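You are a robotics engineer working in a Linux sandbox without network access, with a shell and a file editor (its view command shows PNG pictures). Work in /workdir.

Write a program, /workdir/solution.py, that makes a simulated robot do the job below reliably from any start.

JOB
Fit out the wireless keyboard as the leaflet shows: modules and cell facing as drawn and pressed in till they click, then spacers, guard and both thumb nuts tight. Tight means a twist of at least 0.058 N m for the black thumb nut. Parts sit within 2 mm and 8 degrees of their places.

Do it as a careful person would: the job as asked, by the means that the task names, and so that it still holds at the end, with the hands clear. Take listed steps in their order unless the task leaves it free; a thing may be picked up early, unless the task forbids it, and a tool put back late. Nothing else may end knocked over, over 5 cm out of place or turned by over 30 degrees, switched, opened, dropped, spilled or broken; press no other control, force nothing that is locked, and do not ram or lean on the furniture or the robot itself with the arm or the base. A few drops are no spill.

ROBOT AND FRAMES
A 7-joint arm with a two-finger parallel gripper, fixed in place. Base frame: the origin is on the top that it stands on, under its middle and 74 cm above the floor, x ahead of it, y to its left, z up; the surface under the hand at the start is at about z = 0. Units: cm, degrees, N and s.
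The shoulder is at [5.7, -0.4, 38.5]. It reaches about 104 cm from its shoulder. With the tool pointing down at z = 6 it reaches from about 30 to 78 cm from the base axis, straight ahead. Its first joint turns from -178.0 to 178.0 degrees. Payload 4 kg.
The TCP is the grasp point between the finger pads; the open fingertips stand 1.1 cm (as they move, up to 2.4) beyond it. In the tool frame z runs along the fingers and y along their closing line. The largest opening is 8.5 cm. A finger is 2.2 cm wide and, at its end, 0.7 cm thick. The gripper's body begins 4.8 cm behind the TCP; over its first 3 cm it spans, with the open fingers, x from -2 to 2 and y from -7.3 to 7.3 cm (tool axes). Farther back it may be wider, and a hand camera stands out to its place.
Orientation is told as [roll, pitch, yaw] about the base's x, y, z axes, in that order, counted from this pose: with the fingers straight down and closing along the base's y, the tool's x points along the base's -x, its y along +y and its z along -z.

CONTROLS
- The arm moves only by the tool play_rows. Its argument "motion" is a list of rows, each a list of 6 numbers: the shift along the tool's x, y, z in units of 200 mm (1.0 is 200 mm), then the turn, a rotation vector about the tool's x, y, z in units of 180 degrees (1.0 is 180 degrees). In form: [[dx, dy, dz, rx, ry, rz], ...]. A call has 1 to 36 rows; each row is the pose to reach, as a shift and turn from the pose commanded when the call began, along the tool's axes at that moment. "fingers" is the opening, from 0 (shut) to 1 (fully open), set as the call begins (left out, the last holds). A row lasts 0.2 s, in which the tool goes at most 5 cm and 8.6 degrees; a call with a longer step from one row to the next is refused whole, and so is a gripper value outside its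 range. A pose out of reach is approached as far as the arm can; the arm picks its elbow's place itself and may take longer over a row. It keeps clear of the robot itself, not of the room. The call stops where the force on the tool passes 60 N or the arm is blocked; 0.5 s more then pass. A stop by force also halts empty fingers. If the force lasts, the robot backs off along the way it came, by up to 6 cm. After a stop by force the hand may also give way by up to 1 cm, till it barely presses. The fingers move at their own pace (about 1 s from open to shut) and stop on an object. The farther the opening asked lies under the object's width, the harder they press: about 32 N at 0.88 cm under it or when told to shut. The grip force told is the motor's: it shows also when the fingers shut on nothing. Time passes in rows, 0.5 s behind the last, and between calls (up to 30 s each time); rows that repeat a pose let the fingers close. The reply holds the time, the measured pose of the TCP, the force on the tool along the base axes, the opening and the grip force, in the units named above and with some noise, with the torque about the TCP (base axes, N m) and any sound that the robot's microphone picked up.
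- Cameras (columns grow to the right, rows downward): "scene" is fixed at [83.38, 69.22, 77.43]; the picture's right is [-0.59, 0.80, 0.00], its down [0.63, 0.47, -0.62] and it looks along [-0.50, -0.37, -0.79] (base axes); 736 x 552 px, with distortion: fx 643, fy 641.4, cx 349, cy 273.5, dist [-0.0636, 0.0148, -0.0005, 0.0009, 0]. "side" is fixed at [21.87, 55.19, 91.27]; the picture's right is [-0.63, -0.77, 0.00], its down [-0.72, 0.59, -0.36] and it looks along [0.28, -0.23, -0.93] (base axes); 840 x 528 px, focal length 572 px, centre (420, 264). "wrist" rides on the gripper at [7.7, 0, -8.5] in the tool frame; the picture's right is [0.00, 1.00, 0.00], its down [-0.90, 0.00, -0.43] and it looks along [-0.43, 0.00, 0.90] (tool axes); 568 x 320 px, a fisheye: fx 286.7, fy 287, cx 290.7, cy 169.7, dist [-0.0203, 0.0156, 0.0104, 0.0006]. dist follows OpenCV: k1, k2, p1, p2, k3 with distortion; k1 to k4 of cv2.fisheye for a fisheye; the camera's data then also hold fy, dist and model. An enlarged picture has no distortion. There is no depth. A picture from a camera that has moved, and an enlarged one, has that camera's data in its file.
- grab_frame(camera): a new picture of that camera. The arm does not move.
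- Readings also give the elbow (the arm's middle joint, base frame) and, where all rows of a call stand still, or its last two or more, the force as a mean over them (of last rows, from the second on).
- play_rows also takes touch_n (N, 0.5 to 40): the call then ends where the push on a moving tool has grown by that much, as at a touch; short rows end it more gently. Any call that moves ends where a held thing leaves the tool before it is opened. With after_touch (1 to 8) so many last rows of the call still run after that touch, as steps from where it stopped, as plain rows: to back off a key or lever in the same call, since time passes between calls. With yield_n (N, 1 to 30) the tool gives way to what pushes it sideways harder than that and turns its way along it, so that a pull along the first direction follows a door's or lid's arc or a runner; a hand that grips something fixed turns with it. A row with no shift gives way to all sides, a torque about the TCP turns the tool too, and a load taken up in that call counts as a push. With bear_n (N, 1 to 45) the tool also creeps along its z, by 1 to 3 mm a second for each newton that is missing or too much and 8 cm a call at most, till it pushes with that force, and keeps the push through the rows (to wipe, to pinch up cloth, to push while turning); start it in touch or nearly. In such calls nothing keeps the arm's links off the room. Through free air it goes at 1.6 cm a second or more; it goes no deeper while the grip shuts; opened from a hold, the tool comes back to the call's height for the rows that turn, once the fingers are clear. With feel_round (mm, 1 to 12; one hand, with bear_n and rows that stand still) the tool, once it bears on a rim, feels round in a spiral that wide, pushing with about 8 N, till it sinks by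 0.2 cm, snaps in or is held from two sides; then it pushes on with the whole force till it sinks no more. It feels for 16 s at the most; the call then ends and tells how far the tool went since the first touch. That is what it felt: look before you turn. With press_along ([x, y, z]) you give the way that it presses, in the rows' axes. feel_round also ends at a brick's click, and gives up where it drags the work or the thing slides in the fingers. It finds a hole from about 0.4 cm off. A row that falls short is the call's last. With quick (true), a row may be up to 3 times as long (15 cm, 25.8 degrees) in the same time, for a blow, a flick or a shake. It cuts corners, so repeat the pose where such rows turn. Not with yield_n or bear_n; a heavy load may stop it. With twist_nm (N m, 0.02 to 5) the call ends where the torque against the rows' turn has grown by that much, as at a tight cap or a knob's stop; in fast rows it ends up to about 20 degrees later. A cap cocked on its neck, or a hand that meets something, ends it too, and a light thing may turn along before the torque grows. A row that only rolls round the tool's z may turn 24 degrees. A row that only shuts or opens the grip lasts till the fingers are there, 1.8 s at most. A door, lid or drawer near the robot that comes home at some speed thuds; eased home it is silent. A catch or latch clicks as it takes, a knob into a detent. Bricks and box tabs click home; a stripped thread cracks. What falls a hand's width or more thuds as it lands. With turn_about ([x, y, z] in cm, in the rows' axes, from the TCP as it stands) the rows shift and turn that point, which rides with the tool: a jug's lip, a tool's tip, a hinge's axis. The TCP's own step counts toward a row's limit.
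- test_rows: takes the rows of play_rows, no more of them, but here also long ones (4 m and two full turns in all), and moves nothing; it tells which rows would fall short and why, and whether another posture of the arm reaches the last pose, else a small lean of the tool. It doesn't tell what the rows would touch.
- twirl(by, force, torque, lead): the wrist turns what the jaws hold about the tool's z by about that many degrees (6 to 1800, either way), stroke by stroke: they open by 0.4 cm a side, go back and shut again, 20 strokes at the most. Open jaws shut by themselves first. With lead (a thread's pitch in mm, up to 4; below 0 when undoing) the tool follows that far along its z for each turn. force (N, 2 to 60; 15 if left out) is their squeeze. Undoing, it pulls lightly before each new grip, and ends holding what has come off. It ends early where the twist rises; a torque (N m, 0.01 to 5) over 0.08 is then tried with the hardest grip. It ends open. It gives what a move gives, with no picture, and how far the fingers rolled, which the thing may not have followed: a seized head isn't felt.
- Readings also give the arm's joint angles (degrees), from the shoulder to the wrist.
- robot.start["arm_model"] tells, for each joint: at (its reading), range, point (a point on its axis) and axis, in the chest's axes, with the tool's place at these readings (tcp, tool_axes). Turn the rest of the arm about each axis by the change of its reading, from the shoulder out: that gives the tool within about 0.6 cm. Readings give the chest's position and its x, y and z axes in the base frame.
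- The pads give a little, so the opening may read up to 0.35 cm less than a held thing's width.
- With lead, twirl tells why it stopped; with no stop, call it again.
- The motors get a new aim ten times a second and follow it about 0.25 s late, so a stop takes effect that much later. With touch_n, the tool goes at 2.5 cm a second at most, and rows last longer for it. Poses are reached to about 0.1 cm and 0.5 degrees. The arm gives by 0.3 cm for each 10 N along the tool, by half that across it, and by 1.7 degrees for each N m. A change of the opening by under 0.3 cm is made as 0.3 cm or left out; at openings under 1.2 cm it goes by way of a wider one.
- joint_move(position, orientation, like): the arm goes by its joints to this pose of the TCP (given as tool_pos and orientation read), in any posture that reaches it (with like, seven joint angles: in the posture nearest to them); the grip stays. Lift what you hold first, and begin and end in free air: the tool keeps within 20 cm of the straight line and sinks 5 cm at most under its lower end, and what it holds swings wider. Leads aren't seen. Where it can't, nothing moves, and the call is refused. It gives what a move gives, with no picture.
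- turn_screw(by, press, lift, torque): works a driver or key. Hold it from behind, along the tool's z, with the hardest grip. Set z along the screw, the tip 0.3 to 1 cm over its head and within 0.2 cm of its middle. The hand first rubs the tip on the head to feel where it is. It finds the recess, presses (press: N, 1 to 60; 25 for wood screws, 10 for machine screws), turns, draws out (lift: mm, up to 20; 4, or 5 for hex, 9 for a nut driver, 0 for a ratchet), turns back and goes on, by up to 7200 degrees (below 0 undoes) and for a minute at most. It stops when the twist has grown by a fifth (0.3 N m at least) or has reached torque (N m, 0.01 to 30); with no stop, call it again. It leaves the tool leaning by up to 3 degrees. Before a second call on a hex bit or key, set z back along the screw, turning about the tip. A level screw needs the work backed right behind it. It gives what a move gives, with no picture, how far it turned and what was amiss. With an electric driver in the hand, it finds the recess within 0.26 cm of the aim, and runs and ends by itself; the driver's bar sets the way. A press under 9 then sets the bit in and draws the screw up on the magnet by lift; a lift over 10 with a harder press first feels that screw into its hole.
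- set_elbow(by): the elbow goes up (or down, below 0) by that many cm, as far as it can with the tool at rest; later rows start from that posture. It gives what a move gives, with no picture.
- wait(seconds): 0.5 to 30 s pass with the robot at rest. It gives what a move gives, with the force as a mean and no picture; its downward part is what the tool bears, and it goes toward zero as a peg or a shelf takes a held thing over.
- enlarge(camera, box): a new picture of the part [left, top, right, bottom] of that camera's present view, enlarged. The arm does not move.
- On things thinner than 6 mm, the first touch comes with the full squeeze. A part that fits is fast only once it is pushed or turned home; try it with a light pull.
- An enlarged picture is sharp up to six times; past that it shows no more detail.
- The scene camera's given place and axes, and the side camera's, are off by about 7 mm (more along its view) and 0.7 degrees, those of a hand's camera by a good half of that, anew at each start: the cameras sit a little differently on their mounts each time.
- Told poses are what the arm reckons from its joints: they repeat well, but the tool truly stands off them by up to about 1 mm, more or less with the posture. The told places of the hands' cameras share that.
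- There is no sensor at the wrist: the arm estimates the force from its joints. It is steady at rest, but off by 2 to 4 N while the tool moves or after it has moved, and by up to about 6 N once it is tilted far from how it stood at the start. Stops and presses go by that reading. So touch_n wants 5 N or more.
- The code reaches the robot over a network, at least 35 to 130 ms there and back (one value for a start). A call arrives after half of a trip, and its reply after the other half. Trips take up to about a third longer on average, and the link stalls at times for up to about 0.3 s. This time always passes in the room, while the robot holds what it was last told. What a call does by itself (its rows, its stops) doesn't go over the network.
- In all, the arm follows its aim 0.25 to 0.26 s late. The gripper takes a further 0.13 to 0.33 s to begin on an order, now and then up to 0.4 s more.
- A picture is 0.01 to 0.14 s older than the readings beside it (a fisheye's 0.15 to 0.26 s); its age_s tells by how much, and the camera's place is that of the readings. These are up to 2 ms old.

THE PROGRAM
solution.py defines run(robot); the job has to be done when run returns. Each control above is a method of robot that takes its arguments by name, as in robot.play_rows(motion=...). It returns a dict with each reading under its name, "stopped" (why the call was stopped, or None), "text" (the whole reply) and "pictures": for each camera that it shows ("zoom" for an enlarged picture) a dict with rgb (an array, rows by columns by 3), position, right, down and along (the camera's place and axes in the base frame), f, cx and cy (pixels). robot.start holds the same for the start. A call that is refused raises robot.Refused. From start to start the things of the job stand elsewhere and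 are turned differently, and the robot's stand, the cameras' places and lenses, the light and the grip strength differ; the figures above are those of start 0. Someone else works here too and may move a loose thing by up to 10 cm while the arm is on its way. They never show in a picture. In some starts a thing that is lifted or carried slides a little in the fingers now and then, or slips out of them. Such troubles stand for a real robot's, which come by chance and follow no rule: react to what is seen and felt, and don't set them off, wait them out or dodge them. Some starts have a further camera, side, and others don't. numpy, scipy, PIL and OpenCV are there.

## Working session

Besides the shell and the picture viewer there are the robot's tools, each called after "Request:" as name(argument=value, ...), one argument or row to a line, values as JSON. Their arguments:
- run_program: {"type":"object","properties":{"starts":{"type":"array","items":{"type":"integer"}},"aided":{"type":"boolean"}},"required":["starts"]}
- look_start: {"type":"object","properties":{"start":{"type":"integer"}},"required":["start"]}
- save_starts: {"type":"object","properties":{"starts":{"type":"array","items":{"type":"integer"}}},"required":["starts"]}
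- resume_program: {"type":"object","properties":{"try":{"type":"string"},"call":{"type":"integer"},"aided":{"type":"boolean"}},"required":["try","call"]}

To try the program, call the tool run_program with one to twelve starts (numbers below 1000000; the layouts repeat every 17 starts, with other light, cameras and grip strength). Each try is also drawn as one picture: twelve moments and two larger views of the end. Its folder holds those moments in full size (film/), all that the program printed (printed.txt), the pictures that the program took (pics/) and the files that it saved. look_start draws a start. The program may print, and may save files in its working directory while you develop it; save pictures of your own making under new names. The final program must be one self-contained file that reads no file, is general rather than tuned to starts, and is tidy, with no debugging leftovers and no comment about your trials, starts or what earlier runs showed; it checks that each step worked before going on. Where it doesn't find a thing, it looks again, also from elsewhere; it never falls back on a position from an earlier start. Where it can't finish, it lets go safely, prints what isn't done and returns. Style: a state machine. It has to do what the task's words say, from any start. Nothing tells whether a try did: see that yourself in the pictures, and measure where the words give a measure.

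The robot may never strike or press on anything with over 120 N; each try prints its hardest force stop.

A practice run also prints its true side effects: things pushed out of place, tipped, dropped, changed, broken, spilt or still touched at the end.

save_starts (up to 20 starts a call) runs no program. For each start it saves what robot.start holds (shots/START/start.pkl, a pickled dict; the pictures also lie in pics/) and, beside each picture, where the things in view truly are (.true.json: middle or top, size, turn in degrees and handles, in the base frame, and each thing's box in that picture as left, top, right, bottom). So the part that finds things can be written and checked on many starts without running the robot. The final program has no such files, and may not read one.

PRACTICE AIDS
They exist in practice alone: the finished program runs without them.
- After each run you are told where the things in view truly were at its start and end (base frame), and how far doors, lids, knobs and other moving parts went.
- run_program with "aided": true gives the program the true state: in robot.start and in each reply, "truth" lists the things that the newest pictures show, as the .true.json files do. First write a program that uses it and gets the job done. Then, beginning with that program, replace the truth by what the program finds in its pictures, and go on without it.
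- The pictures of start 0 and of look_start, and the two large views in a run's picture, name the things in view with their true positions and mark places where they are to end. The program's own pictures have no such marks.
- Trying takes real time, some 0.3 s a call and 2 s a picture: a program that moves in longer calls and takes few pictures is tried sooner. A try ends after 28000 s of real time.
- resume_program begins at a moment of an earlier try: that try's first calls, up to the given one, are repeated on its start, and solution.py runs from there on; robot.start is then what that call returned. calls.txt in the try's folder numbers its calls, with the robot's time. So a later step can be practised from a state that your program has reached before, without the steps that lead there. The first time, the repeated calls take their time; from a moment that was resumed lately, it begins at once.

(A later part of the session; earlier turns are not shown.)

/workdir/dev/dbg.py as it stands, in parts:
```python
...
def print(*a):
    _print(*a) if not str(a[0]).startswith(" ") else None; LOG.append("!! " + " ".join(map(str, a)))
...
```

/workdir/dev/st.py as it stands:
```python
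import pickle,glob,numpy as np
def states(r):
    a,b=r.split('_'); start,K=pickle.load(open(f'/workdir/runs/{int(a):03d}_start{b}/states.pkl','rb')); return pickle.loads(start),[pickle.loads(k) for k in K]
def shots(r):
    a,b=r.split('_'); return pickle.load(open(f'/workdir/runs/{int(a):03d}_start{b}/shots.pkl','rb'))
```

```bash
cd /workdir; ls runs | tail -30; ls runs/072_start228; cat runs/072_start228/printed.txt; cat runs/072_start228/calls.txt | head -60; cat dev/off.py; grep -n "POST\|STAND" src/*.py
```

```text
063_start9
064_start7
065_start7
066_start210
067_start210
068_start0
068_start1
068_start12
068_start13
068_start14
068_start15
068_start16
068_start5
068_start8
068_start9
069_start9
070_start9
071_start9
072_start220
072_start221
072_start222
072_start223
072_start224
072_start225
072_start226
072_start227
072_start228
072_start229
072_start230
072_start231
calls.txt
film
film.png
pics
printed.txt
solution.py
calibrate: the keyboard was not made out from enough sides
calibrate: the keyboard was not made out from enough sides
calibrate: the keyboard was not made out from enough sides
calibrate: the keyboard was not made out from enough sides
calibrate: the keyboard was not made out from enough sides
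calibrate: the keyboard was not made out from enough sides
calibrate: the keyboard was not made out from enough sides
calibrate: the keyboard was not made out from enough sides
calibrate: the keyboard was not made out from enough sides
calibrate: the keyboard was not made out from enough sides
calibrate: the keyboard was not made out from enough sides
Not done: blue module, red module, purple module, cell, left spacer, right spacer, guard, left thumb nut, right thumb nut
1 0.1 s enlarge
2 1.8 s play_rows
3 9.5 s joint_move
4 10.7 s joint_move
5 11.8 s wait
6 11.8 s enlarge
7 14.0 s joint_move
8 15.0 s wait
9 15.1 s enlarge
10 18.1 s joint_move
11 19.1 s wait
12 19.2 s enlarge
13 23.2 s joint_move
14 24.3 s wait
15 24.4 s enlarge
16 28.3 s joint_move
17 29.5 s wait
18 29.5 s enlarge
19 32.8 s joint_move
20 33.8 s wait
21 33.9 s enlarge
22 47.8 s joint_move
23 48.9 s wait
24 49.0 s enlarge
25 52.3 s joint_move
26 53.4 s wait
27 53.5 s enlarge
28 56.7 s play_rows
29 70.8 s joint_move
30 71.8 s wait
31 71.9 s enlarge
32 73.3 s play_rows
33 84.2 s joint_move
34 85.5 s joint_move
35 86.7 s wait
36 86.8 s enlarge
37 88.7 s joint_move
38 89.8 s wait
39 89.9 s enlarge
40 92.8 s joint_move
41 93.9 s wait
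42 94.0 s enlarge
43 98.0 s joint_move
44 99.1 s wait
45 99.1 s enlarge
46 103.1 s joint_move
47 104.2 s wait
48 104.2 s enlarge
49 107.5 s joint_move
50 108.6 s wait
51 108.7 s enlarge
52 122.6 s joint_move
53 123.7 s wait
54 123.8 s enlarge
55 127.2 s joint_move
56 128.2 s wait
57 128.4 s enlarge
58 131.5 s play_rows
59 146.0 s joint_move
60 147.1 s wait
"""offline: rebuild a Job from a saved state (no robot)"""
import sys,pickle,os
os.environ['OMP_NUM_THREADS']='1'; os.environ['OPENBLAS_NUM_THREADS']='1'
sys.path.insert(0,'/workdir/dev')
import glob
src=''.join(open(f).read() for f in sorted(glob.glob('/workdir/src/s*.py')))+open('/workdir/dev/dbg.py').read()
exec(compile(src,'sol','exec'))
from st import states,shots
class Fake:
    class Refused(Exception): pass
    def __init__(s,start): s.start=start
    def test_rows(s,**k): return dict(text='')
def job_at(r,i):
    start,K=states(r); S=K[i]
    for c in start["pictures"].values(): c["rgb"]=np.zeros(c["rgb"],np.uint8)
    job=Job(Fake(start)); JOB[0]=job
    vars(job).update(S["plain"]); job.todo=STEPS[len(STEPS)-S["todo"]:]; job.pilot.hub=S["hub"]; job.arm.read(S["reply"])
    job.eyes.corrections,job.eyes.white,job.eyes.mount=S["eyes"]; job.room.things.update({n:(NAMED[k],T) for n,(k,T) in S["things"].items()})
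    job.hold(job.held,job.width); return job
def view_at(r,k,job):
    s=shots(r)[k]; p=dict(s['pic']); p['rgb']=cv2.imdecode(p['rgb'],1)
    v=View(p,job.eyes.corrections[s['cam']],job.eyes.white)
    v.masks=[(Shape([("black",box(*sp)) for sp in finger_boxes(s['opening'])],10),s['tool'])]
    return v,s
def drawn(v,shape,T,col=(0,255,0),im=None):
    im=np.clip(v.image[:,:,::-1],0,255).astype(np.uint8).copy() if im is None else im
    for p in outline(shape,T,v)[1]: cv2.circle(im,tuple(int(x) for x in p),2,col,-1)
    return im
def flush():
    _print('\n'.join(LOG)); LOG.clear()
print=_print
src/s1_models.py:67:STAND = Shape([("unseen", box((-9, 15), (-12, 23), (0, 10.3))), ("unseen", rod(6, (0, 30), 8, (6, 0))),
src/s1_models.py:69:POST = Shape([("unseen", rod(0.5, (0, 90), 8, (-3, 17)))], 50)  # The core of the stand's post, which the arm's links have to avoid too.
src/s4_plan.py:8:        self.things = {"stand": (STAND, np.eye(4)), "post": (POST, np.eye(4))}
```

```bash
cd /workdir; ls runs/072_start228/pics | head -40; python - <<'E'
import glob,cv2,numpy as np
fs=sorted(glob.glob('runs/072_start228/pics/*zoom*.png'))[:12]
print(fs)
ims=[cv2.resize(cv2.imread(f),(420,420)) for f in fs]
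while len(ims)%4: ims.append(ims[0]*0)
cv2.imwrite('v/a.png',np.vstack([np.hstack(ims[i:i+4]) for i in range(0,len(ims),4)]))
E
cat src/s2_vision.py
```

```text
000_scene.json
000_scene.png
000_side.json
000_side.png
000_wrist.json
000_wrist.png
001_zoom.json
001_zoom.png
007_zoom.json
007_zoom.png
011_zoom.json
011_zoom.png
014_zoom.json
014_zoom.png
018_zoom.json
018_zoom.png
022_zoom.json
022_zoom.png
026_zoom.json
026_zoom.png
030_zoom.json
030_zoom.png
034_zoom.json
034_zoom.png
039_zoom.json
039_zoom.png
045_zoom.json
045_zoom.png
049_zoom.json
049_zoom.png
052_zoom.json
052_zoom.png
056_zoom.json
056_zoom.png
060_zoom.json
060_zoom.png
063_zoom.json
063_zoom.png
067_zoom.json
067_zoom.png
['runs/072_start228/pics/001_zoom.png', 'runs/072_start228/pics/007_zoom.png', 'runs/072_start228/pics/011_zoom.png', 'runs/072_start228/pics/014_zoom.png', 'runs/072_start228/pics/018_zoom.png', 'runs/072_start228/pics/022_zoom.png', 'runs/072_start228/pics/026_zoom.png', 'runs/072_start228/pics/030_zoom.png', 'runs/072_start228/pics/034_zoom.png', 'runs/072_start228/pics/039_zoom.png', 'runs/072_start228/pics/045_zoom.png', 'runs/072_start228/pics/049_zoom.png']

# ---------------------------------------------------------------- pictures

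class View:
    """An enlarged picture and the pose of the camera that took it."""

    def __init__(self, picture, correction, white=(1, 1, 1)):
        axes = np.array([picture["right"], picture["down"], picture["along"]]).T
        self.told = pose(picture["position"], Rotation.from_matrix(axes).as_matrix())
        self.pose = self.told @ correction
        self.f, self.centre = picture["f"], np.array([picture["cx"], picture["cy"]])
        self.image = cv2.GaussianBlur(np.float32(picture["rgb"] / white), (0, 0), 0.8)
        self.size = np.array(self.image.shape[1::-1])
        self.masks = []

    @property
    def eye(self):
        return self.pose[:3, 3]

    def project(self, points):
        q = (points - self.eye) @ self.pose[:3, :3]
        return q[..., :2] / np.maximum(q[..., 2:], 1e-3) * self.f + self.centre

    def rays(self, pixels):
        flat = (pixels - self.centre) / self.f
        return unit(np.concatenate([flat, np.ones_like(flat[..., :1])], -1) @ self.pose[:3, :3].T)

    def holds(self, pixels, border=3):
        return ((pixels >= border) & (pixels < self.size - border)).all(-1)

    def scale(self, point):
        """Pixels for each cm at that point."""
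        return self.f / ((point - self.eye) @ self.pose[:3, 2])

    def sample(self, pixels, blur=0.0):
        image = cv2.GaussianBlur(self.image, (0, 0), blur) if blur > 0.5 else self.image
        pixels = pixels.astype(np.float32)
        return cv2.remap(image, pixels[..., 0], pixels[..., 1], cv2.INTER_LINEAR, borderMode=cv2.BORDER_REPLICATE)

    def edge_map(self, faint):
        """At each pixel a vector at twice the angle of the edge there, of length 1 for a clear one."""
        smooth = cv2.GaussianBlur(self.image, (0, 0), 1.1)
        dx, dy = (cv2.Sobel(smooth, -1, *order) / (smooth.mean(2, keepdims=True) + 40) for order in ((1, 0), (0, 1)))
        twofold = np.dstack([(dx * dx - dy * dy).sum(2), 2 * (dx * dy).sum(2)])
        return twofold / (norm(twofold)[..., None] + faint)

    def cast(self, shape, T, rays):
        return shape.cast(carry(inverse(T), self.eye), rays @ T[:3, :3])

    def hidden(self, rays, depth):
        """Which rays meet one of the things in front (masks) short of the given depth."""
        covered = np.zeros(len(rays), bool)
        for shape, T in self.masks:
            covered |= self.cast(shape, T, rays)[1] < depth
        return covered


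def outline(shape, T, view, fine=True):
    """The edge points that the view shows, with their pixels and their normals in the picture."""
    index = shape.edges_seen(carry(inverse(T), view.eye), fine)
    points = carry(T, shape.dots[index])
    pixels = view.project(points)
    normals = unit(view.project(points + 0.01 * shape.tangents[index] @ T[:3, :3].T) - pixels)[:, ::-1] * [-1, 1]
    keep = view.holds(pixels, 5)
    for side in (-4, 4):
        keep &= ~view.hidden(view.rays(pixels + side * normals), norm(points - view.eye))
    return points[keep], pixels[keep], normals[keep]


def edge_offsets(view, pixels, normals, reach):
    """Along each normal, the offset of the nearest clear edge and its contrast."""
    steps = np.arange(-np.ceil(reach) - 2, np.ceil(reach) + 3)
    line = pixels[:, None] + normals[:, None] * steps[:, None]
    across = (normals[:, ::-1] * [1, -1])[:, None]
    colour = sum(view.sample(line + w * across) for w in (-2, 0, 2)) / 3
    slope = norm(colour[:, 2:] - colour[:, :-2]) / ((colour[:, 2:] + colour[:, :-2]).mean(2) / 2 + 40)
    before, here, after = slope[:, :-2], slope[:, 1:-1], slope[:, 2:]
    steps = steps[2:-2]
    merit = np.minimum(here, 0.4) * ((here >= before) & (here > after)) * np.exp(-0.5 * (steps / (0.6 * reach)) ** 2)
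    pick = np.arange(len(pixels)), merit.argmax(1)
    fine = 0.5 * (before - after)[pick] / ((before + after - 2 * here)[pick] - 1e-9)
    return steps[pick[1]] + np.clip(fine, -0.5, 0.5), here[pick] * (merit[pick] > 0)


class Fit:
    """A pose laid on the edges in pictures. support is the share of the outline that the pictures bear out.

    doubt tells how far the pose may be from T: three shifts along the axes given, and three turns about them.
    """

    def __init__(self, shape, T, views, reaches, doubt=(1, 1, 1, 20, 20, 20), axes=np.eye(3)):
        play = [0.03 * view.scale(T[:3, 3]) if len(views) > 1 else 1e-3 for view in views for _ in "uv"]
        frame = block_diag(axes, axes, np.eye(len(play)))
        prior = frame / np.square(np.r_[doubt, play]) @ frame.T
        self.pose, self.support, self.certainty = T, 0.0, prior[:6, :6]
        self.slips = np.zeros((len(views), 2))
        for reach in reaches:
            J, offsets, contrast = (np.concatenate(column) for column in zip(*(
                self.equations(shape, view, k, reach) for k, view in enumerate(views))))
            if len(J) < 10:
                return
            clear = np.clip((contrast - 0.02) / 0.08, 0, 1)
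            step, pull = np.zeros(len(prior)), prior @ np.r_[gap(self.pose, T), -self.slips.ravel()]
            for width in np.maximum(0.7, 0.6 * reach * 0.75 ** np.arange(6)):
                weights = clear / (1 + ((offsets - J @ step) / width) ** 2) ** 2 / 4
                normal = J.T @ (J * weights[:, None]) + prior
                step = np.linalg.solve(normal, J.T @ (weights * offsets) + pull)
            self.pose, self.certainty = nudged(self.pose, step[:3], step[3:6]), normal[:6, :6]
            self.slips += step[6:].reshape(-1, 2)
            self.support = np.mean(clear * (np.abs(offsets - J @ step) < 1.2))

    def equations(self, shape, view, k, reach):
        points, pixels, normals = outline(shape, self.pose, view, reach < 6)
        if not len(points):
            return np.zeros((0, 6 + self.slips.size)), [], []
        shift = np.stack([((view.project(points + 1e-4 * e) - pixels) * normals).sum(1) for e in (X, Y, Z)], 1) / 1e-4
        spin = np.radians(np.cross(points - self.pose[:3, 3], shift))
        slip = np.kron(np.eye(len(self.slips))[k], normals)
        return (np.hstack([shift, spin, slip]), *edge_offsets(view, pixels + self.slips[k], normals, reach))


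def firmest(shape, guesses, *terms):
    """Of the fits that start from these guesses, the one with the most support."""
    return max((Fit(shape, guess, *terms) for guess in guesses), key=lambda fit: fit.support)


def pixel_grid(low, high, step):
    return np.dstack(np.meshgrid(np.arange(low[0], high[0], step), np.arange(low[1], high[1], step)))


def slide_onto(shape, T, view, reach, grain=0.15):
    """Slides a drawing of the shape over the picture by up to reach; gives the pose and how alike they are there."""
    middle = carry(T, shape.corners.mean(0))
    step = max(2.0, grain * view.scale(middle))
    corners = view.project(carry(T, shape.corners))
    low, high = np.maximum(corners.min(0), 0), np.minimum(corners.max(0), view.size)
    if (high - low).min() < 8 * step:
        return T, 0.0
    grid = pixel_grid(low, high, step)
    rays = view.rays(grid.reshape(-1, 2))
    solid, depth = view.cast(shape, T, rays)
    drawing = np.float32([np.mean(COLOURS[paint]) for paint in shape.paints])[solid].reshape(grid.shape[:2])
    known = (np.isfinite(depth) & ~view.hidden(rays, depth)).reshape(grid.shape[:2]).astype(np.float32)
    margin = int(reach * view.scale(middle) / step) + 1
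    seen = view.sample(pixel_grid(low - margin * step, high + margin * step, step), step / 2).mean(2)
    alike = np.nan_to_num(cv2.matchTemplate(seen, drawing, cv2.TM_CCOEFF_NORMED, mask=known), posinf=0, neginf=0)
    _, best, _, at = cv2.minMaxLoc(alike)
    ray = view.rays(view.project(middle) + (np.array(at) - margin) * step)
    return nudged(T, view.eye + ray * (middle - view.eye)[2] / ray[2] - middle), best


def sweep(shape, T, views, shifts, spins, step):
    """Of the poses shifted and turned from T, those in which the shape's outline best meets the edges."""
    maps = [cv2.GaussianBlur(view.edge_map(0.1), (0, 0), 0.5 * step * view.scale(T[:3, 3])) for view in views]
    seen, found = [], []
    for view in views:
        index = shape.edges_seen(carry(inverse(T), view.eye), False)
        toward = carry(T, shape.dots[index]) - view.eye
        index = index[~view.hidden(unit(toward), norm(toward) - 0.05)]
        seen.append(index[np.linspace(0, len(index) - 1, min(len(index), 150)).astype(int)])
    for spin in spins if all(map(len, seen)) else ():
        turned, merit = nudged(T, spin=spin), 0
        for view, edges, index in zip(views, maps, seen):
            points = carry(turned, shape.dots[index])
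            a, b = unit(view.project(points + 0.01 * shape.tangents[index] @ turned[:3, :3].T) - view.project(points)).T
            q = np.float32((points - view.eye) @ view.pose[:3, :3]) + np.float32(shifts @ view.pose[:3, :3])[:, None]
            met = cv2.remap(edges, q[..., :2] / q[..., 2:] * np.float32(view.f) + np.float32(view.centre), None, cv2.INTER_NEAREST)
            merit = merit + met.reshape(len(q), -1) @ np.float32(np.c_[b * b - a * a, -2 * a * b].ravel())
        found.append((merit.max(), nudged(turned, shifts[merit.argmax()])))
    return [T for _, T in sorted(found, key=lambda entry: -entry[0])[:3]] or [T]


def sweep_level(shape, T, views, reach, turns, step=0.3):
    """A sweep over shifts on the level and turns about the vertical."""
    shifts = box(ladder(reach[0], step), ladder(reach[1], step), [0]) @ T[:3, :3].T
    return sweep(shape, T, views, shifts, np.outer(turns, Z), step)


def tint(colours):
    """Colours in terms that shade changes little: two ratios and a muted brightness."""
    logs = np.log(np.asarray(colours, np.float32) + 10)
    return np.stack([logs[..., 0] - logs[..., 1], logs[..., 2] - logs[..., 1], 0.15 * logs.mean(-1)], -1)


def likeness(tints, paint):
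    """From 0 to 1, how well each tint goes with the range of the paint's shades."""
    least = np.full(tints.shape[:-1], np.inf, np.float32)
    shades = tint(SHADES[paint])
    for a, b in zip(shades, shades[1:]):
        share = np.clip((tints - a) @ (b - a) / ((b - a) @ (b - a)), 0, 1)
        least = np.minimum(least, norm(tints - a - share[..., None] * (b - a)))
    return 1 / (1 + (least / 0.1) ** 4)


def commonness(tints, examples):
    """From 0 to 1, how usual each tint is among the examples, or among their shadows."""
    def cells(values):
        return tuple(np.clip((values - [-1, -1, 0.3]) / 0.025, 0, [79, 79, 23]).astype(int).reshape(-1, 3).T)

    counts = np.zeros((80, 80, 24))
    for darker, weight in enumerate((1, 0.6, 0.4, 0.2, 0.1, 0.04)):
        np.add.at(counts, cells(examples - [0, 0, 0.03 * darker]), weight / len(examples))
    return np.tanh(gaussian_filter(counts, (1.2, 1.2, 0.8))[cells(tints)] / 0.001).reshape(tints.shape[:-1])


class Pattern:
    """Spots on a shape's faces and dots on its long edges, with the directions from which each one shows."""

    def __init__(self, shape, marks):
        self.marks, self.bulk = np.array(marks), shape.bulk
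        dice = np.random.default_rng(0)
        hulls = [ConvexHull(points) for points in shape.solids]
        triangles = np.vstack([hull.points[hull.simplices] for hull in hulls])
        areas = norm(np.cross(triangles[:, 1] - triangles[:, 0], triangles[:, 2] - triangles[:, 0])) / 2
        pick = np.searchsorted(np.cumsum(areas), (np.arange(500) + 0.5) / 500 * areas.sum())
        spots = (triangles[pick] * dice.dirichlet((1, 1, 1), 500)[..., None]).sum(1)
        normals = np.vstack([hull.equations[:, :3] for hull in hulls])[pick] * areas.sum() / 500
        paints = np.repeat(shape.paints, [len(hull.simplices) for hull in hulls])[pick]
        self.directions = unit(dice.normal(size=(400, 3)))
        exposed = np.array([shape.cast(eye, unit(spots - eye))[1] > norm(spots - eye) - 0.001 for eye in 19 * self.directions])
        keep = exposed.any(0)
        self.spots, self.normals, self.exposed = np.float32(spots[keep]), np.float32(normals[keep]), exposed[:, keep]
        self.paints, self.layers = np.unique(paints[keep], return_inverse=True)
        seen = [shape.edges_seen(eye, False) for eye in 19 * self.directions]
        picks = np.array([index[np.linspace(0, len(index) - 1, 100).astype(int)] for index in seen])
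        self.dots, self.tangents = np.float32(shape.dots[picks]), np.float32(shape.tangents[picks])
        self.length = np.array([len(index) for index in seen]) * 0.1


class Match:
    """Rates many poses of a pattern at once by the colours and the edges in one view."""
    STEP = 4

    def __init__(self, pattern, view, centre, radius):
        self.pattern, self.view, self.scale = pattern, view, view.scale(centre) / self.STEP
        grid = pixel_grid((0, 0), view.size, self.STEP)
        tints = tint(view.sample(grid, 1.5))
        shown = ~view.hidden(view.rays(grid.reshape(-1, 2)), norm(centre - view.eye) + 0.5).reshape(grid.shape[:2])
        around = shown & (norm(grid - view.project(centre)) > radius * view.scale(centre))
        usual = 0.25 if "glass" in pattern.paints else commonness(tints, tints[around if around.sum() > 500 else shown])
        maps = [np.clip(np.log((likeness(tints, paint) + 0.02) / (usual + 0.02)) / 3, -1, 1) for paint in pattern.paints]
        maps += list(cv2.resize(view.edge_map(0.3), grid.shape[1::-1], interpolation=cv2.INTER_AREA).transpose(2, 0, 1))
        self.sharp = np.float32(maps) * shown

    def blur(self, width):
        self.maps = gaussian_filter(self.sharp, (0, width * self.scale, width * self.scale))
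        self.maps[-2:] *= np.hypot(1, 1.6 * width * self.scale)
        self.maps[:, [0, -1]] = self.maps[:, :, [0, -1]] = 0

    def rate(self, R, t, slip=(0, 0)):
        pattern, view = self.pattern, self.view
        toward = np.float32((unit(view.eye - t)[:, None] @ R)[:, 0])
        side = (toward @ pattern.directions.T).argmax(1)
        axes, origin = np.float32(R.transpose(0, 2, 1) @ view.pose[:3, :3]), np.float32((t - view.eye) @ view.pose[:3, :3])[:, None]

        def cells(q):
            return [np.clip((q[..., k] / np.maximum(q[..., 2], 1) * view.f + view.centre[k] + slip[k]) / self.STEP + 0.5, 0, size - 1).astype(np.int32)
                    for k, size in zip((1, 0), self.maps.shape[1:])]

        rows, columns = cells(pattern.spots @ axes + origin)
        colour = (np.maximum(toward @ pattern.normals.T, 0) * pattern.exposed[side] * self.maps[pattern.layers, rows, columns]).sum(1)
        rows, columns = cells(pattern.dots[side] @ axes + origin)
        a, b = np.moveaxis((pattern.tangents[side] @ axes)[..., :2], 2, 0)
        edge = (b * b - a * a) * self.maps[-2, rows, columns] - 2 * a * b * self.maps[-1, rows, columns]
        return colour + 0.25 * pattern.length[side] * (edge - 0.3 * (a * a + b * b)).mean(1)


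def breed(matches, R, t, freedom, count):
    """Breeds the best from many guesses at a pose; gives the leading ones that differ from each other."""
    dice, marks, bulk = np.random.default_rng(0), matches[0].pattern.marks, matches[0].pattern.bulk
    stages = [(0.2, 200, 4), (0.1, 80, 5), (0.05, 30, 6), (0.025, 12, 6)] + [(0.025, 30, 8), (0.012, 20, 10)] * int(bulk > 2)
    for width, kept, rounds in stages:
        for match in matches:
            match.blur(width * bulk)
        merit = sum(match.rate(R, t) for match in matches)
        leaders = distinct(marks @ R.transpose(0, 2, 1) + t[:, None], merit, kept)
        R, t, merit = R[leaders], t[leaders], merit[leaders]
        for _ in range(rounds):
            steps = width * dice.uniform(0.2, 1, (12 * len(R), 1)) * dice.normal(size=(12 * len(R), 6)) @ freedom
            young_R, young_t = Rotation.from_rotvec(steps[:, 3:]).as_matrix() @ np.tile(R, (12, 1, 1)), np.tile(t, (12, 1)) + bulk * steps[:, :3]
            young = sum(match.rate(young_R, young_t) for match in matches)
            best = young.reshape(12, -1).argmax(0) * len(R) + np.arange(len(R))
            better = young[best] > merit
            R[better], t[better], merit[better] = young_R[best[better]], young_t[best[better]], young[best[better]]
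    return [pose(t[k], R[k]) for k in distinct(marks @ R.transpose(0, 2, 1) + t[:, None], merit, count)]


def distinct(marks, merit, count):
    order, leaders = np.argsort(-merit), []
    while len(order) and len(leaders) < count:
        leaders.append(order[0])
        order = order[norm(marks[order] - marks[order[0]]).max(1) > 0.3]
    return leaders


@functools.lru_cache(None)
def pattern_of(kind):
    return Pattern(LOOKS[kind], MARKS[kind])


def best_fit(fits, matches):
    """Of (odds, fit) pairs the likeliest fit; its credit is how well both edges and colours bear it out."""
    for odds, fit in fits:
        merit = np.mean([match.rate(fit.pose[None, :3, :3], fit.pose[None, :3, 3], slip) for match, slip in zip(matches, fit.slips)])
        fit.credit = odds * fit.support * merit
    return max((fit for _, fit in fits), key=lambda fit: fit.credit)


def recognise(kind, views, spot, ground):
    """The fit of a part that lies about there: at rest on the ground or, less likely, leaning on something."""
    shape, dice, count = SHAPES[kind], np.random.default_rng(0), 10000
    matches = [Match(pattern_of(kind), view, spot, shape.radius + 1) for view in views]
    R, t = Rotation.random(count, random_state=0).as_matrix(), spot + dice.normal(size=(count, 3)) * [0.55, 0.55, 0.35] * shape.bulk
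    fits = [(0.88, Fit(shape, T, views, (12, 8, 6, 4, 3, 2))) for T in breed(matches, R, t, np.eye(6), 3)]
    rest = (R[:, 2] @ shape.ups.T).argmax(1)
    R = Rotation.from_rotvec(dice.uniform(0, 2 * np.pi, (count, 1)) * Z).as_matrix() @ np.array([righting(up) for up in shape.ups])[rest]
    t[:, 2], propped = ground + shape.heights[rest], kind == "guard"
    fits += [(1.0, Fit(shape, T, views, (10, 8, 6, 4, 3, 2), (1, 1, 0.03 + propped, 0.3, 0.3, 20)))
             for T in breed(matches, R, t, np.diag([1, 1, propped, 0, 0, 1]), 4)]
    return best_fit(fits, matches)


def confirm(shape, T, view):
    """The fit of a part that should be lying at T."""
    doubt = (0.15, 0.15, 0.02, 0.3, 0.3, 2)
    guesses = [T, Fit(shape, T, [view], (14, 10, 6), doubt).pose]
    guesses += sweep_level(shape, T, [view], (0.25, 0.25), np.arange(-2, 3) / shape.bulk, 0.03)
    return firmest(shape, guesses, [view], (6, 4, 3, 2), doubt)


def follow(kind, view, T, hand):
    """The fit of a held part that should be at T, but may have slid or swung between the pads."""
    shape, axes, step = SHAPES[kind], hand[:3, :3], 2.5 / view.scale(T[:3, 3])
    sight, closing, swing = unit(T[:3, 3] - view.eye), axes[:, 1], np.clip(115 * step / shape.radius, 1.5, 3.5)
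    doubt = (0.3, 0.03, 0.03, 0.1, 1.5, 0.2) if kind == "guard" else (0.15, 0.1, 0.06, 1, 2, 2)

    def best(starts, shifts, swings):
        guesses = [guess for start in starts for guess in sweep(shape, start, [view], shifts, np.outer(swings, closing), step)]
        return firmest(shape, guesses, [view], (5, 4, 3, 2), doubt, axes)

    spun = [T @ pose(R=turn(Z * spin)) for spin in (range(0, 60, 10) if kind == "spacer" else (0,))]
    stayed = best(spun, box(ladder(0.14, step), ladder(0.1, step), [0]) @ axes.T, ladder(swing, swing))
    slides = box(ladder(0.8, step), ladder(0.1, step), ladder(0.6, 0.15)) @ np.array([np.cross(closing, sight), closing, sight])
    slid = best([stayed.pose if stayed.support > 0.5 else T], slides, ladder(12 * swing, swing))
    return slid if slid.support > 1.15 * stayed.support + 0.02 else stayed


def match_board(view, step=0.5):
    """How well the view shows the green of the board round the keyboard, and the kit's pose in which it does so best."""
    ground = pixel_grid((-30, -100), (125, 125), step)
    red, green, blue = np.moveaxis((view.image + 8) / np.percentile(view.image + 8, 90, axis=(0, 1)), 2, 0)
    pixels = view.project(np.dstack([ground, np.full(ground.shape[:2], BOARD_TOP)])).astype(np.float32)
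    greenness = np.where((green > 1.18 * red) & (green > 0.97 * blue), 1, -1).astype(np.float32)
    seen = cv2.remap(greenness, pixels[..., 0], pixels[..., 1], cv2.INTER_LINEAR)
    patch, found = pixel_grid((-36, -36), (36.1, 36.1), step), []
    for yaw in range(0, 360, 2):
        x, y = np.moveaxis(patch @ turn(Z * yaw)[:2, :2], 2, 0)
        x = np.abs(x)
        expected = 2.0 * ((x < 29) & (np.abs(y) < 11.5)) - ((x < 32) & (np.abs(y) < 14.5))
        expected[(x < 11) & (y > -11.5) & (y < 2.8)] = -1
        expected[(x < 11) & (y > 5) & (y < 12)] = 0
        _, score, _, at = cv2.minMaxLoc(cv2.matchTemplate(seen, np.float32(expected / np.abs(expected).sum()), cv2.TM_CCORR))
        found.append((score, pose([*(ground[at[1], at[0]] + 36), 0], turn(Z * yaw))))
    return max(found, key=lambda entry: entry[0])


def blobs(kind, views, room, middle, radius):
    """Spots that stand out in the part's colours where no known thing has them, the strongest first."""
    grid = pixel_grid(middle[:2] - radius, middle[:2] + radius, 0.25)
    points = np.dstack([grid, room.floor(grid.reshape(-1, 2), ("board", "keyboard", "guard")).reshape(grid.shape[:2]) + 0.7])
    strength, shown = 0, 0
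    for view in views:
        pixels = view.project(points)
        rays, tints = view.rays(pixels.reshape(-1, 2)), tint(view.sample(pixels, 0.08 * view.scale(middle)))
        known = room.paints_met(view.eye, rays).reshape(grid.shape[:2])
        clear = view.holds(pixels) & ~view.hidden(rays, np.inf).reshape(known.shape) & (known != "paper")
        marks = 0
        for paint, weight in TELLTALES[kind].items():
            like = likeness(tints, paint)
            like -= cv2.morphologyEx(cv2.GaussianBlur(like, (0, 0), 1), cv2.MORPH_OPEN, np.ones((int(13 * SHAPES[kind].bulk),) * 2))
            marks += weight * np.maximum(like, 0) * cv2.erode(np.uint8(clear & (known != paint)), np.ones((4, 4)))
        marks *= np.where(np.isin(known, ("", "mat")), 1, 0.4)
        strength, shown = strength + np.sqrt(gaussian_filter(marks, 1.6 * SHAPES[kind].radius + 0.5)), shown + clear
    strength = (strength / np.maximum(shown, 1.5)) ** 2
    peaks = (strength == cv2.dilate(strength, np.ones((9, 9)))) & (strength > 0.012)
    return sorted(zip(strength[peaks], points[peaks]), key=lambda peak: -peak[0])
```

View /workdir/runs/072_start228/film.png

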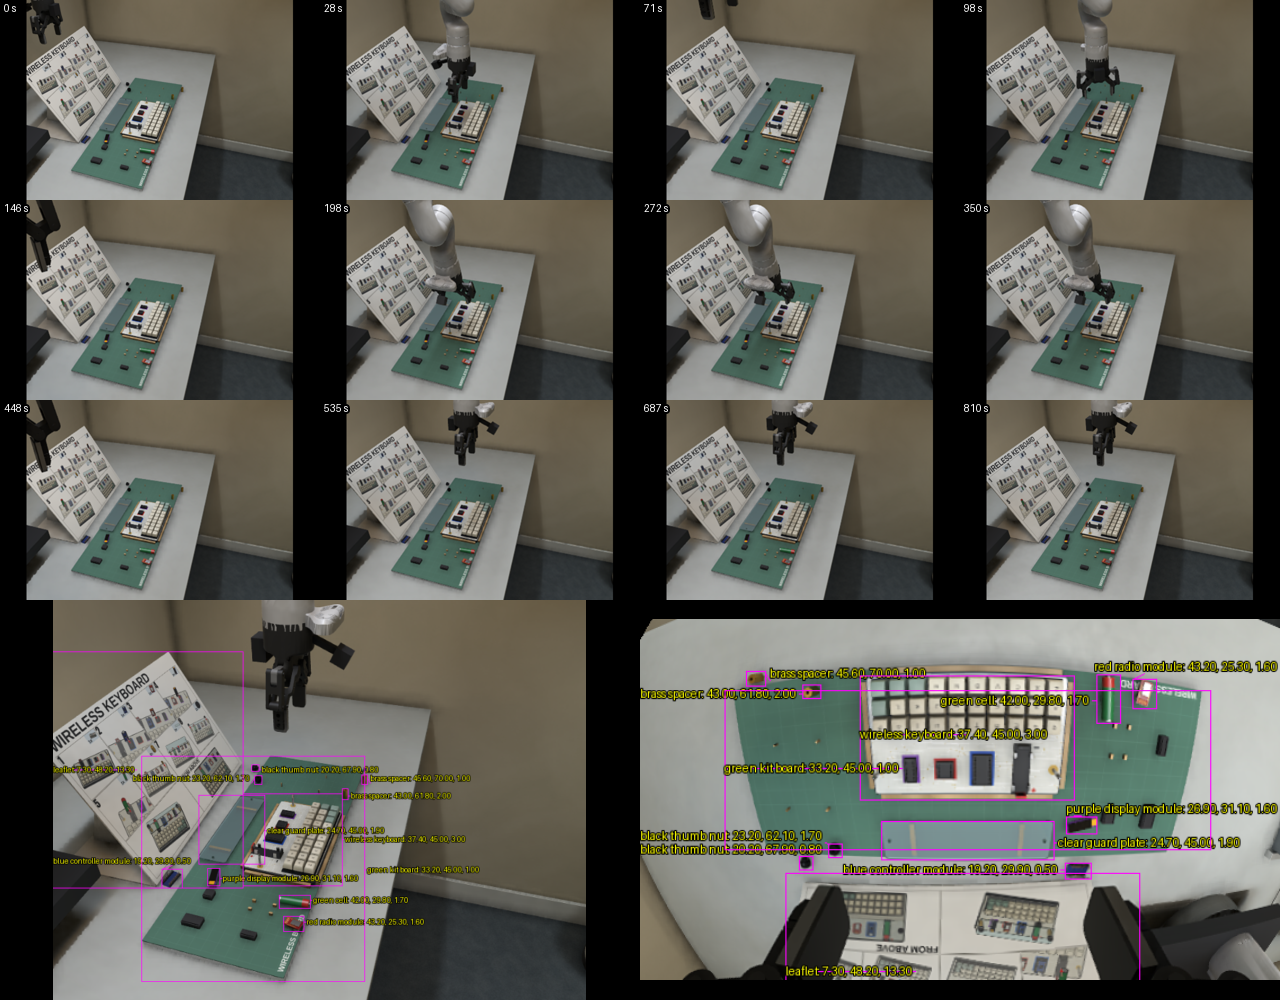

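View /workdir/v/a.png

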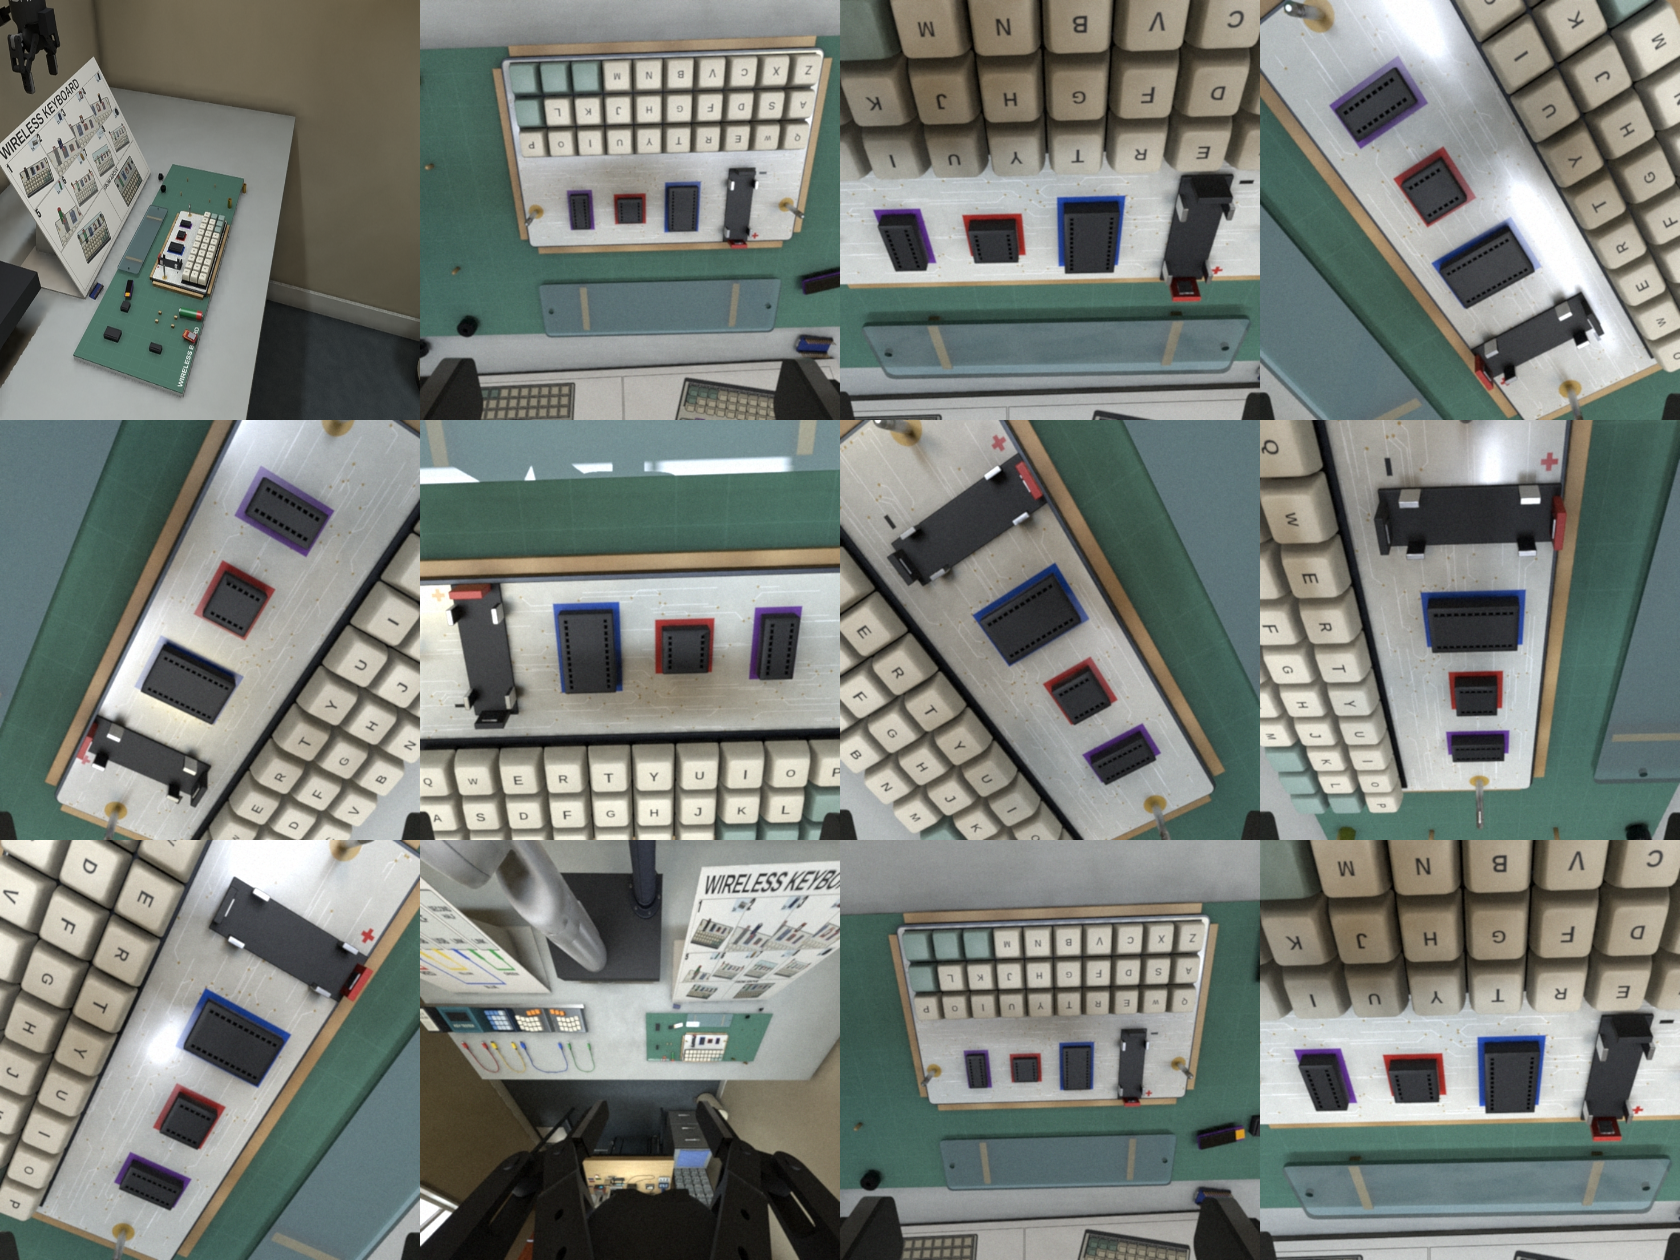

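```bash
cd /workdir; cat runs/072_start228/pics/011_zoom.json; cat src/s1_models.py; cat dev/dbg.py
```

```text
{"position": [47.95, 44.64, 17.88], "right": [-0.0346, -0.9994, 0.0003], "down": [-0.6744, 0.0236, 0.7381], "along": [-0.7377, 0.0253, -0.6747], "f": 638.7, "cx": 283.0, "cy": 366.8, "age_s": 0.244}
# ---------------------------------------------------------------- the things

COLOURS = dict(white=(200, 200, 200), black=(35, 35, 38), hole=(5, 5, 5), blue=(30, 50, 130), red=(150, 40, 35),
               purple=(80, 35, 110), gold=(170, 135, 65), steel=(120, 120, 120), unseen=(170, 170, 160))

# Each paint's shades, from the dullest to the one under glare.
SHADES = dict(blue=[(12, 22, 60), (25, 42, 105), (70, 80, 145), (165, 168, 200)],
              red=[(70, 12, 14), (140, 30, 34), (160, 85, 92), (215, 175, 185)],
              purple=[(45, 18, 70), (90, 45, 130), (130, 100, 160), (185, 165, 205)],
              green=[(8, 42, 18), (28, 95, 48), (60, 160, 95), (85, 170, 115)],
              gold=[(22, 35, 10), (55, 65, 22), (100, 75, 22), (185, 135, 45), (235, 210, 110)],
              black=[(8, 18, 14), (12, 12, 12), (30, 30, 33), (65, 65, 72)],
              steel=[(85, 85, 85), (140, 140, 145), (245, 245, 255)],
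              glass=[(50, 62, 65), (160, 190, 197)],
              hole=[(0, 0, 0), (12, 7, 3)])

TELLTALES = dict(blue=dict(blue=1), red=dict(red=1), purple=dict(purple=1, black=0.3, gold=0.3), cell=dict(green=1, red=1),
                 spacer=dict(gold=1), nut=dict(black=1), guard=dict(glass=1))

# The kit's frame lies on the table under the middle of the green board: x to the right, y toward the leaflet.
BOARD_TOP, DECK, ROW, RAILS, RAIL_TOP = 1.0, 2.2, -0.65, 8.5, 1.7
SOCKET_TOP, STUD_TOP, STUDS, HOLDER = DECK + 0.7, DECK + 2.89, (-9.4, 9.4), -5.8
SIDES = ("left", "right")
SOCKETS = dict(blue=(-1.6, 1.052, 1.675, 0.762, 12), red=(2.3, 0.921, 0.914, 0.635, 6), purple=(6.0, 0.67, 1.294, 0.381, 9))


def keyboard_solids():
    solids = [("white", box(span(10.2), (-5.0, 2.17), (DECK - 0.01, DECK))),
              ("unseen", box(span(9.65), (-10.4, -4.65), (DECK, DECK + 1.65)))]
    for paint, (x, half_x, half_y, *_) in SOCKETS.items():
        solids += [(paint, box(span(half_x + 0.257, x), span(half_y + 0.257, ROW), (DECK, DECK + 0.003))),
                   ("black", box(span(half_x, x), span(half_y, ROW), (DECK, SOCKET_TOP)))]
    for x in STUDS:
        solids += [("gold", rod(0.553, (DECK, DECK + 0.003), 24, (x, ROW))),
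                   ("steel", np.vstack([rod(0.198, (DECK, STUD_TOP - 0.19), 16, (x, ROW)), ring(0.08, STUD_TOP, 16, (x, ROW))]))]
    solids.append(("black", box(span(0.941, HOLDER), span(2.843, ROW), (DECK, DECK + 0.163))))
    for paint, side in (("red", 1), ("black", -1)):
        solids.append((paint, box(span(0.589, HOLDER), span(0.137, ROW + side * 2.708), (DECK, DECK + 1.378))))
        solids += [("steel", box(span(0.084, HOLDER + x), span(0.3, ROW + side * 1.8), (DECK, DECK + 1.08))) for x in (-0.841, 0.841)]
    return solids


def fixture_solids():
    """The keyboard's nest, and the foam blocks, pegs, rails and pins that the parts came on."""
    wood = [box(span(11.1), (-11.5, 3.0), (0, DECK - 0.2))]
    wood += [box(span(0.2, x), span(0.3, y), (0, 1.65)) for x in span(0.93, -17.5) for y in span(1.8, -4)]
    wood += [box(span(0.3, x), span(2.2, RAILS), (0, RAIL_TOP)) for x in span(6.4)]
    wood += [rod(0.17, (0, 2.0), 8, (x, y)) for x in (17, 23) for y in (4.5, -4)]
    foam = [box(span(half_x, x), span(half_y, y), (0, 1.7))
            for x, y, half_x, half_y in ((-23.5, 5.5, 1.05, 1.7), (-17.5, 5.5, 0.92, 0.95), (-23.5, -4, 0.67, 1.3))]
    return [("gold", points) for points in wood] + [("black", points) for points in foam]


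def leaflet_solids():
    """A leaning sheet on a prop, printed with a frame of panels; its origin lies under the middle of its foot."""
    face = pose([0, 0, 0.3], turn(X * 60))
    panels = [box(x, y, (0, 0.01)) for x in ((-20.1, 0), (0, 20.1)) for y in ((1.0, 9.75), (9.75, 18.45), (18.45, 27.25))]
    return [("paper", carry(face, points)) for points in panels + [box(span(21), (0.15, 30.3), (-0.4, 0))]] \
        + [("unseen", [(x, y, z) for x in span(20.9) for y, z in ((0.6, 0), (15.4, 26), (19.5, 0))])]


KEYBOARD = Shape(keyboard_solids(), 0.15)
BOARD = Shape([("mat", box(span(29), span(11.5), (0, BOARD_TOP)))], 50)
FIXTURES = Shape(fixture_solids(), 5)
LEAFLET = Shape(leaflet_solids(), 0.5)
STAND = Shape([("unseen", box((-9, 15), (-12, 23), (0, 10.3))), ("unseen", rod(6, (0, 30), 8, (6, 0))),
               ("unseen", rod(5, (0, 90), 8, (-3, 17)))], 50)
POST = Shape([("unseen", rod(0.5, (0, 90), 8, (-3, 17)))], 50)  # The core of the stand's post, which the arm's links have to avoid too.
SURROUNDINGS = Shape([("unseen", box(x, y, (0, top))) for x, y, top in (
    ((-130, 80), (52, 70), 150), ((64, 80), (-90, 70), 150), ((-130, -54), (-24, 70), 8), ((-130, -68), (15, 70), 36))], 500)
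OBSTACLE = Shape([("unseen", rod(1.5, (0, 3), 8))], 50)
LEAFLET_ZONE = Shape([("unseen", [(x, y, z) for x in (-34, 34) for y, z in ((12, 0), (26, 27), (40, 27), (40, 0))])], 50)


def module_solids(paint, half_x, half_y, fittings, pads=True):
    """A module's frame lies in the middle of its board; its marked end is toward y."""
    row, count = SOCKETS[paint][3:]
    solids = [(paint, box(span(half_x), span(half_y), span(0.08)))]
    solids += [(finish, box(span(half), y, (0.08, top))) for finish, half, y, top in fittings]
    for x in (-row, row):
        solids.append(("black", box(span(0.125, x), span(0.127 * count), (-0.33, -0.08))))
        for y in (np.arange(count) - (count - 1) / 2) * 0.254:
            solids.append(("gold", box(span(0.034, x), span(0.034, y), (-0.88, -0.33))))
            solids += [("gold", rod(0.097, (0.08, 0.082), 12, (x, y)))] * pads
    return solids


def lying(points):
    return points[:, [0, 2, 1]]


SHAPES = dict(
    blue=Shape(module_solids("blue", 0.9, 1.65, [("steel", 0.41, (1.04, 1.7), 0.4), ("black", 0.35, (-0.6, 0.1), 0.175)])),
    red=Shape(module_solids("red", 0.8, 1.4, [("steel", 0.485, (-1.18, 0.28), 0.3)])),
    purple=Shape(module_solids("purple", 0.7, 1.9, [("black", 0.6, (-1.8, 1.2), 0.295), ("gold", 0.45, (1.2, 1.91), 0.195)], False)),
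    cell=Shape([("green", lying(rod(0.705, (-2.33, 1.25)))), ("red", lying(rod(0.705, (1.25, 2.34)))),
                ("steel", lying(rod(0.7, (-2.48, -2.33)))), ("steel", lying(rod(0.27, (2.34, 2.48))))]),
    spacer=Shape([("gold", rod(0.6, span(1.0), 6)), ("hole", rod(0.22, span(1.002), 6))]),
    nut=Shape([("black", np.vstack([rod(0.79, (-0.28, 0.34)), rod(0.73, (-0.35, 0.42)), ring(0.44, -0.45)])), ("black", rod(0.44, (-0.88, -0.45))),
               ("hole", rod(0.21, (-0.882, 0.422)))]))
SHAPES["guard"] = Shape([("glass", np.vstack([rod(0.5, span(0.15), 16, (x, y)) for x in span(9.7) for y in span(2.2)]))]
                        + [("glass", rod(0.22, span(0.15), 16, (x, 0))) for x in STUDS], 0.12)

# In a search, a knob with ten sides stands for the nut: its upright edges answer to the lines of the knurling.
LOOKS = dict(SHAPES, nut=Shape([("black", rod(0.81, (-0.32, 0.38), 10)), ("black", rod(0.44, (-0.88, -0.32))), ("hole", rod(0.21, (-0.882, 0.382)))]))
MARKS = dict(dict.fromkeys(SOCKETS, [1.5 * Y, -1.5 * Y, X]), cell=[2 * Y, -2 * Y], spacer=[Z, -Z], nut=[Z, -Z], guard=[X, Y])

# The grips from straight above with which a part can be seated: the pads' offsets along it, and their depths below its origin.
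SEATING_GRIPS = dict(dict.fromkeys(SOCKETS, ((0, -0.3, 0.3, -0.6, 0.6), (0.5, 0.4))), cell=((0, -0.25, 0.25), (0.45, 0.3)),
                     spacer=((0, -0.4, 0.4), (0.4, 0.1, -0.2)), nut=((0,), (0.5, 0.3)), guard=((1.4, 2.5, 3.6, 4.7), (0.4, 0.25, 0.17)))

import pickle, time
np.set_printoptions(precision=2, suppress=True, linewidth=200)
LOG = []
def note(*items):
    LOG.append("   " + " ".join(str(np.round(i, 2) if isinstance(i, (np.ndarray, float)) else i) for i in items))
KEPT, CALLS = [], [0]
NAMED = dict(SHAPES, OBSTACLE=OBSTACLE, LEAFLET=LEAFLET, ZONE=LEAFLET_ZONE, STAND=STAND, POST=POST, SURROUNDINGS=SURROUNDINGS, BOARD=BOARD, FIXTURES=FIXTURES, KEYBOARD=KEYBOARD)
PLAIN = lambda job: {k: v for k, v in vars(job).items() if k not in ("arm", "room", "pilot", "eyes", "planner", "finder", "lookouts", "todo", "first")}
def keep(job, state):
    TRACE.append(f"== [{len(KEPT)}] {state.__name__}")
    note(f"== [{len(KEPT)}] call {CALLS[0]} {state.__name__} {job.todo[0].name if job.todo else ''} t={job.arm.reply['t']:.0f}")
    KEPT.append(pickle.dumps(dict(call=CALLS[0], state=state.__name__, todo=len(job.todo), names=[s.name for s in job.todo], plain=PLAIN(job), hub=job.pilot.hub, clicks=job.arm.clicks, reply={k: v for k, v in job.arm.reply.items() if k != "pictures"},
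        eyes=(job.eyes.corrections, job.eyes.white, job.eyes.mount), things={n: ([k for k, v in NAMED.items() if v is s][0], T) for n, (s, T) in job.room.things.items()})))
_print = print
def print(*a):
    _print(*a) if not str(a[0]).startswith(" ") else None; LOG.append("!! " + " ".join(map(str, a)))
SHOTS, TRACE = [], []
class Counting:
    def __init__(self, robot, start):
        self.robot, self.start, self.Refused = robot, start, robot.Refused
    def __getattr__(self, name):
        def call(**kw):
            r = getattr(self.robot, name)(**kw)
            CALLS[0] += 1
            if "tool_pos" in r and name != "enlarge":
                last = np.array(kw["motion"][-1]) * [20, 20, 20, 180, 180, 180] if "motion" in kw else ""
                TRACE.append(f"{CALLS[0]} t={r['t']:.1f} {name} {len(kw.get('motion', ''))} {last} { {k: (round(v, 2) if isinstance(v, float) else v) for k, v in kw.items() if k not in ('motion', 'like', 'position', 'orientation')} } -> {r['tool_pos']} {r['orientation']} F{r['force']} M{r['ft_torque']} o={r['opening']} {r['stopped'] or ''} {[l for l in r['text'].split(chr(10)) if 'heard' in l] or ''}")
            if name == "enlarge":
                p = dict(r["pictures"]["zoom"]); p["rgb"] = cv2.imencode(".jpg", p["rgb"], [1, 98])[1]
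                SHOTS.append(dict(call=CALLS[0], pic=p, tool=JOB[0].arm.pose, opening=JOB[0].arm.opening, truth=r.get("truth"), cam=kw["camera"])); note(f"(pic {len(SHOTS) - 1})")
            return r
        return call
JOB = [None]
RESUME = None
def run(robot):
    start = robot.start
    if RESUME:
        start = pickle.loads(RESUME[0]); S = pickle.loads(RESUME[1])
        for c in start["pictures"].values(): c["rgb"] = np.zeros(c["rgb"], np.uint8)
    JOB[0] = job = Job(Counting(robot, start))
    if RESUME:
        job.todo = [s for n in S["names"] for s in STEPS if s.name == n] if "names" in S else STEPS[len(STEPS) - S["todo"]:]; job.fitted = {s.name for s in STEPS if s not in job.todo}; vars(job).update(S["plain"]); job.pilot.hub = S["hub"]; job.arm.read(S["reply"]); job.arm.clicks = S["clicks"]; job.arm.still = False
        job.eyes.corrections, job.eyes.white, job.eyes.mount = S["eyes"]; job.room.things.update({n: (NAMED[k], T) for n, (k, T) in S["things"].items()})
        job.furnish(job.kit) if "surroundings" not in job.room.things else 0; job.room.things["keyboard"] = KEYBOARD, S["things"]["keyboard"][1]
        job.hold(job.held, job.width); job.first = getattr(job, S["state"]); CALLS[0] = S["call"]
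        if len(RESUME) > 2: job.todo = job.todo[:RESUME[2]]
    try:
        job.run()
    finally:
        slim = dict(start, pictures={k: dict(v, rgb=v["rgb"].shape) for k, v in start["pictures"].items()})
        pickle.dump((pickle.dumps(slim), KEPT), open("states.pkl", "wb")); pickle.dump(SHOTS, open("shots.pkl", "wb"))
        open("trace.txt", "w").write("\n".join(TRACE) + "\n")
        open("log.txt", "w").write("\n".join(LOG).replace("\n   (pic", " (pic") + "\n")
```

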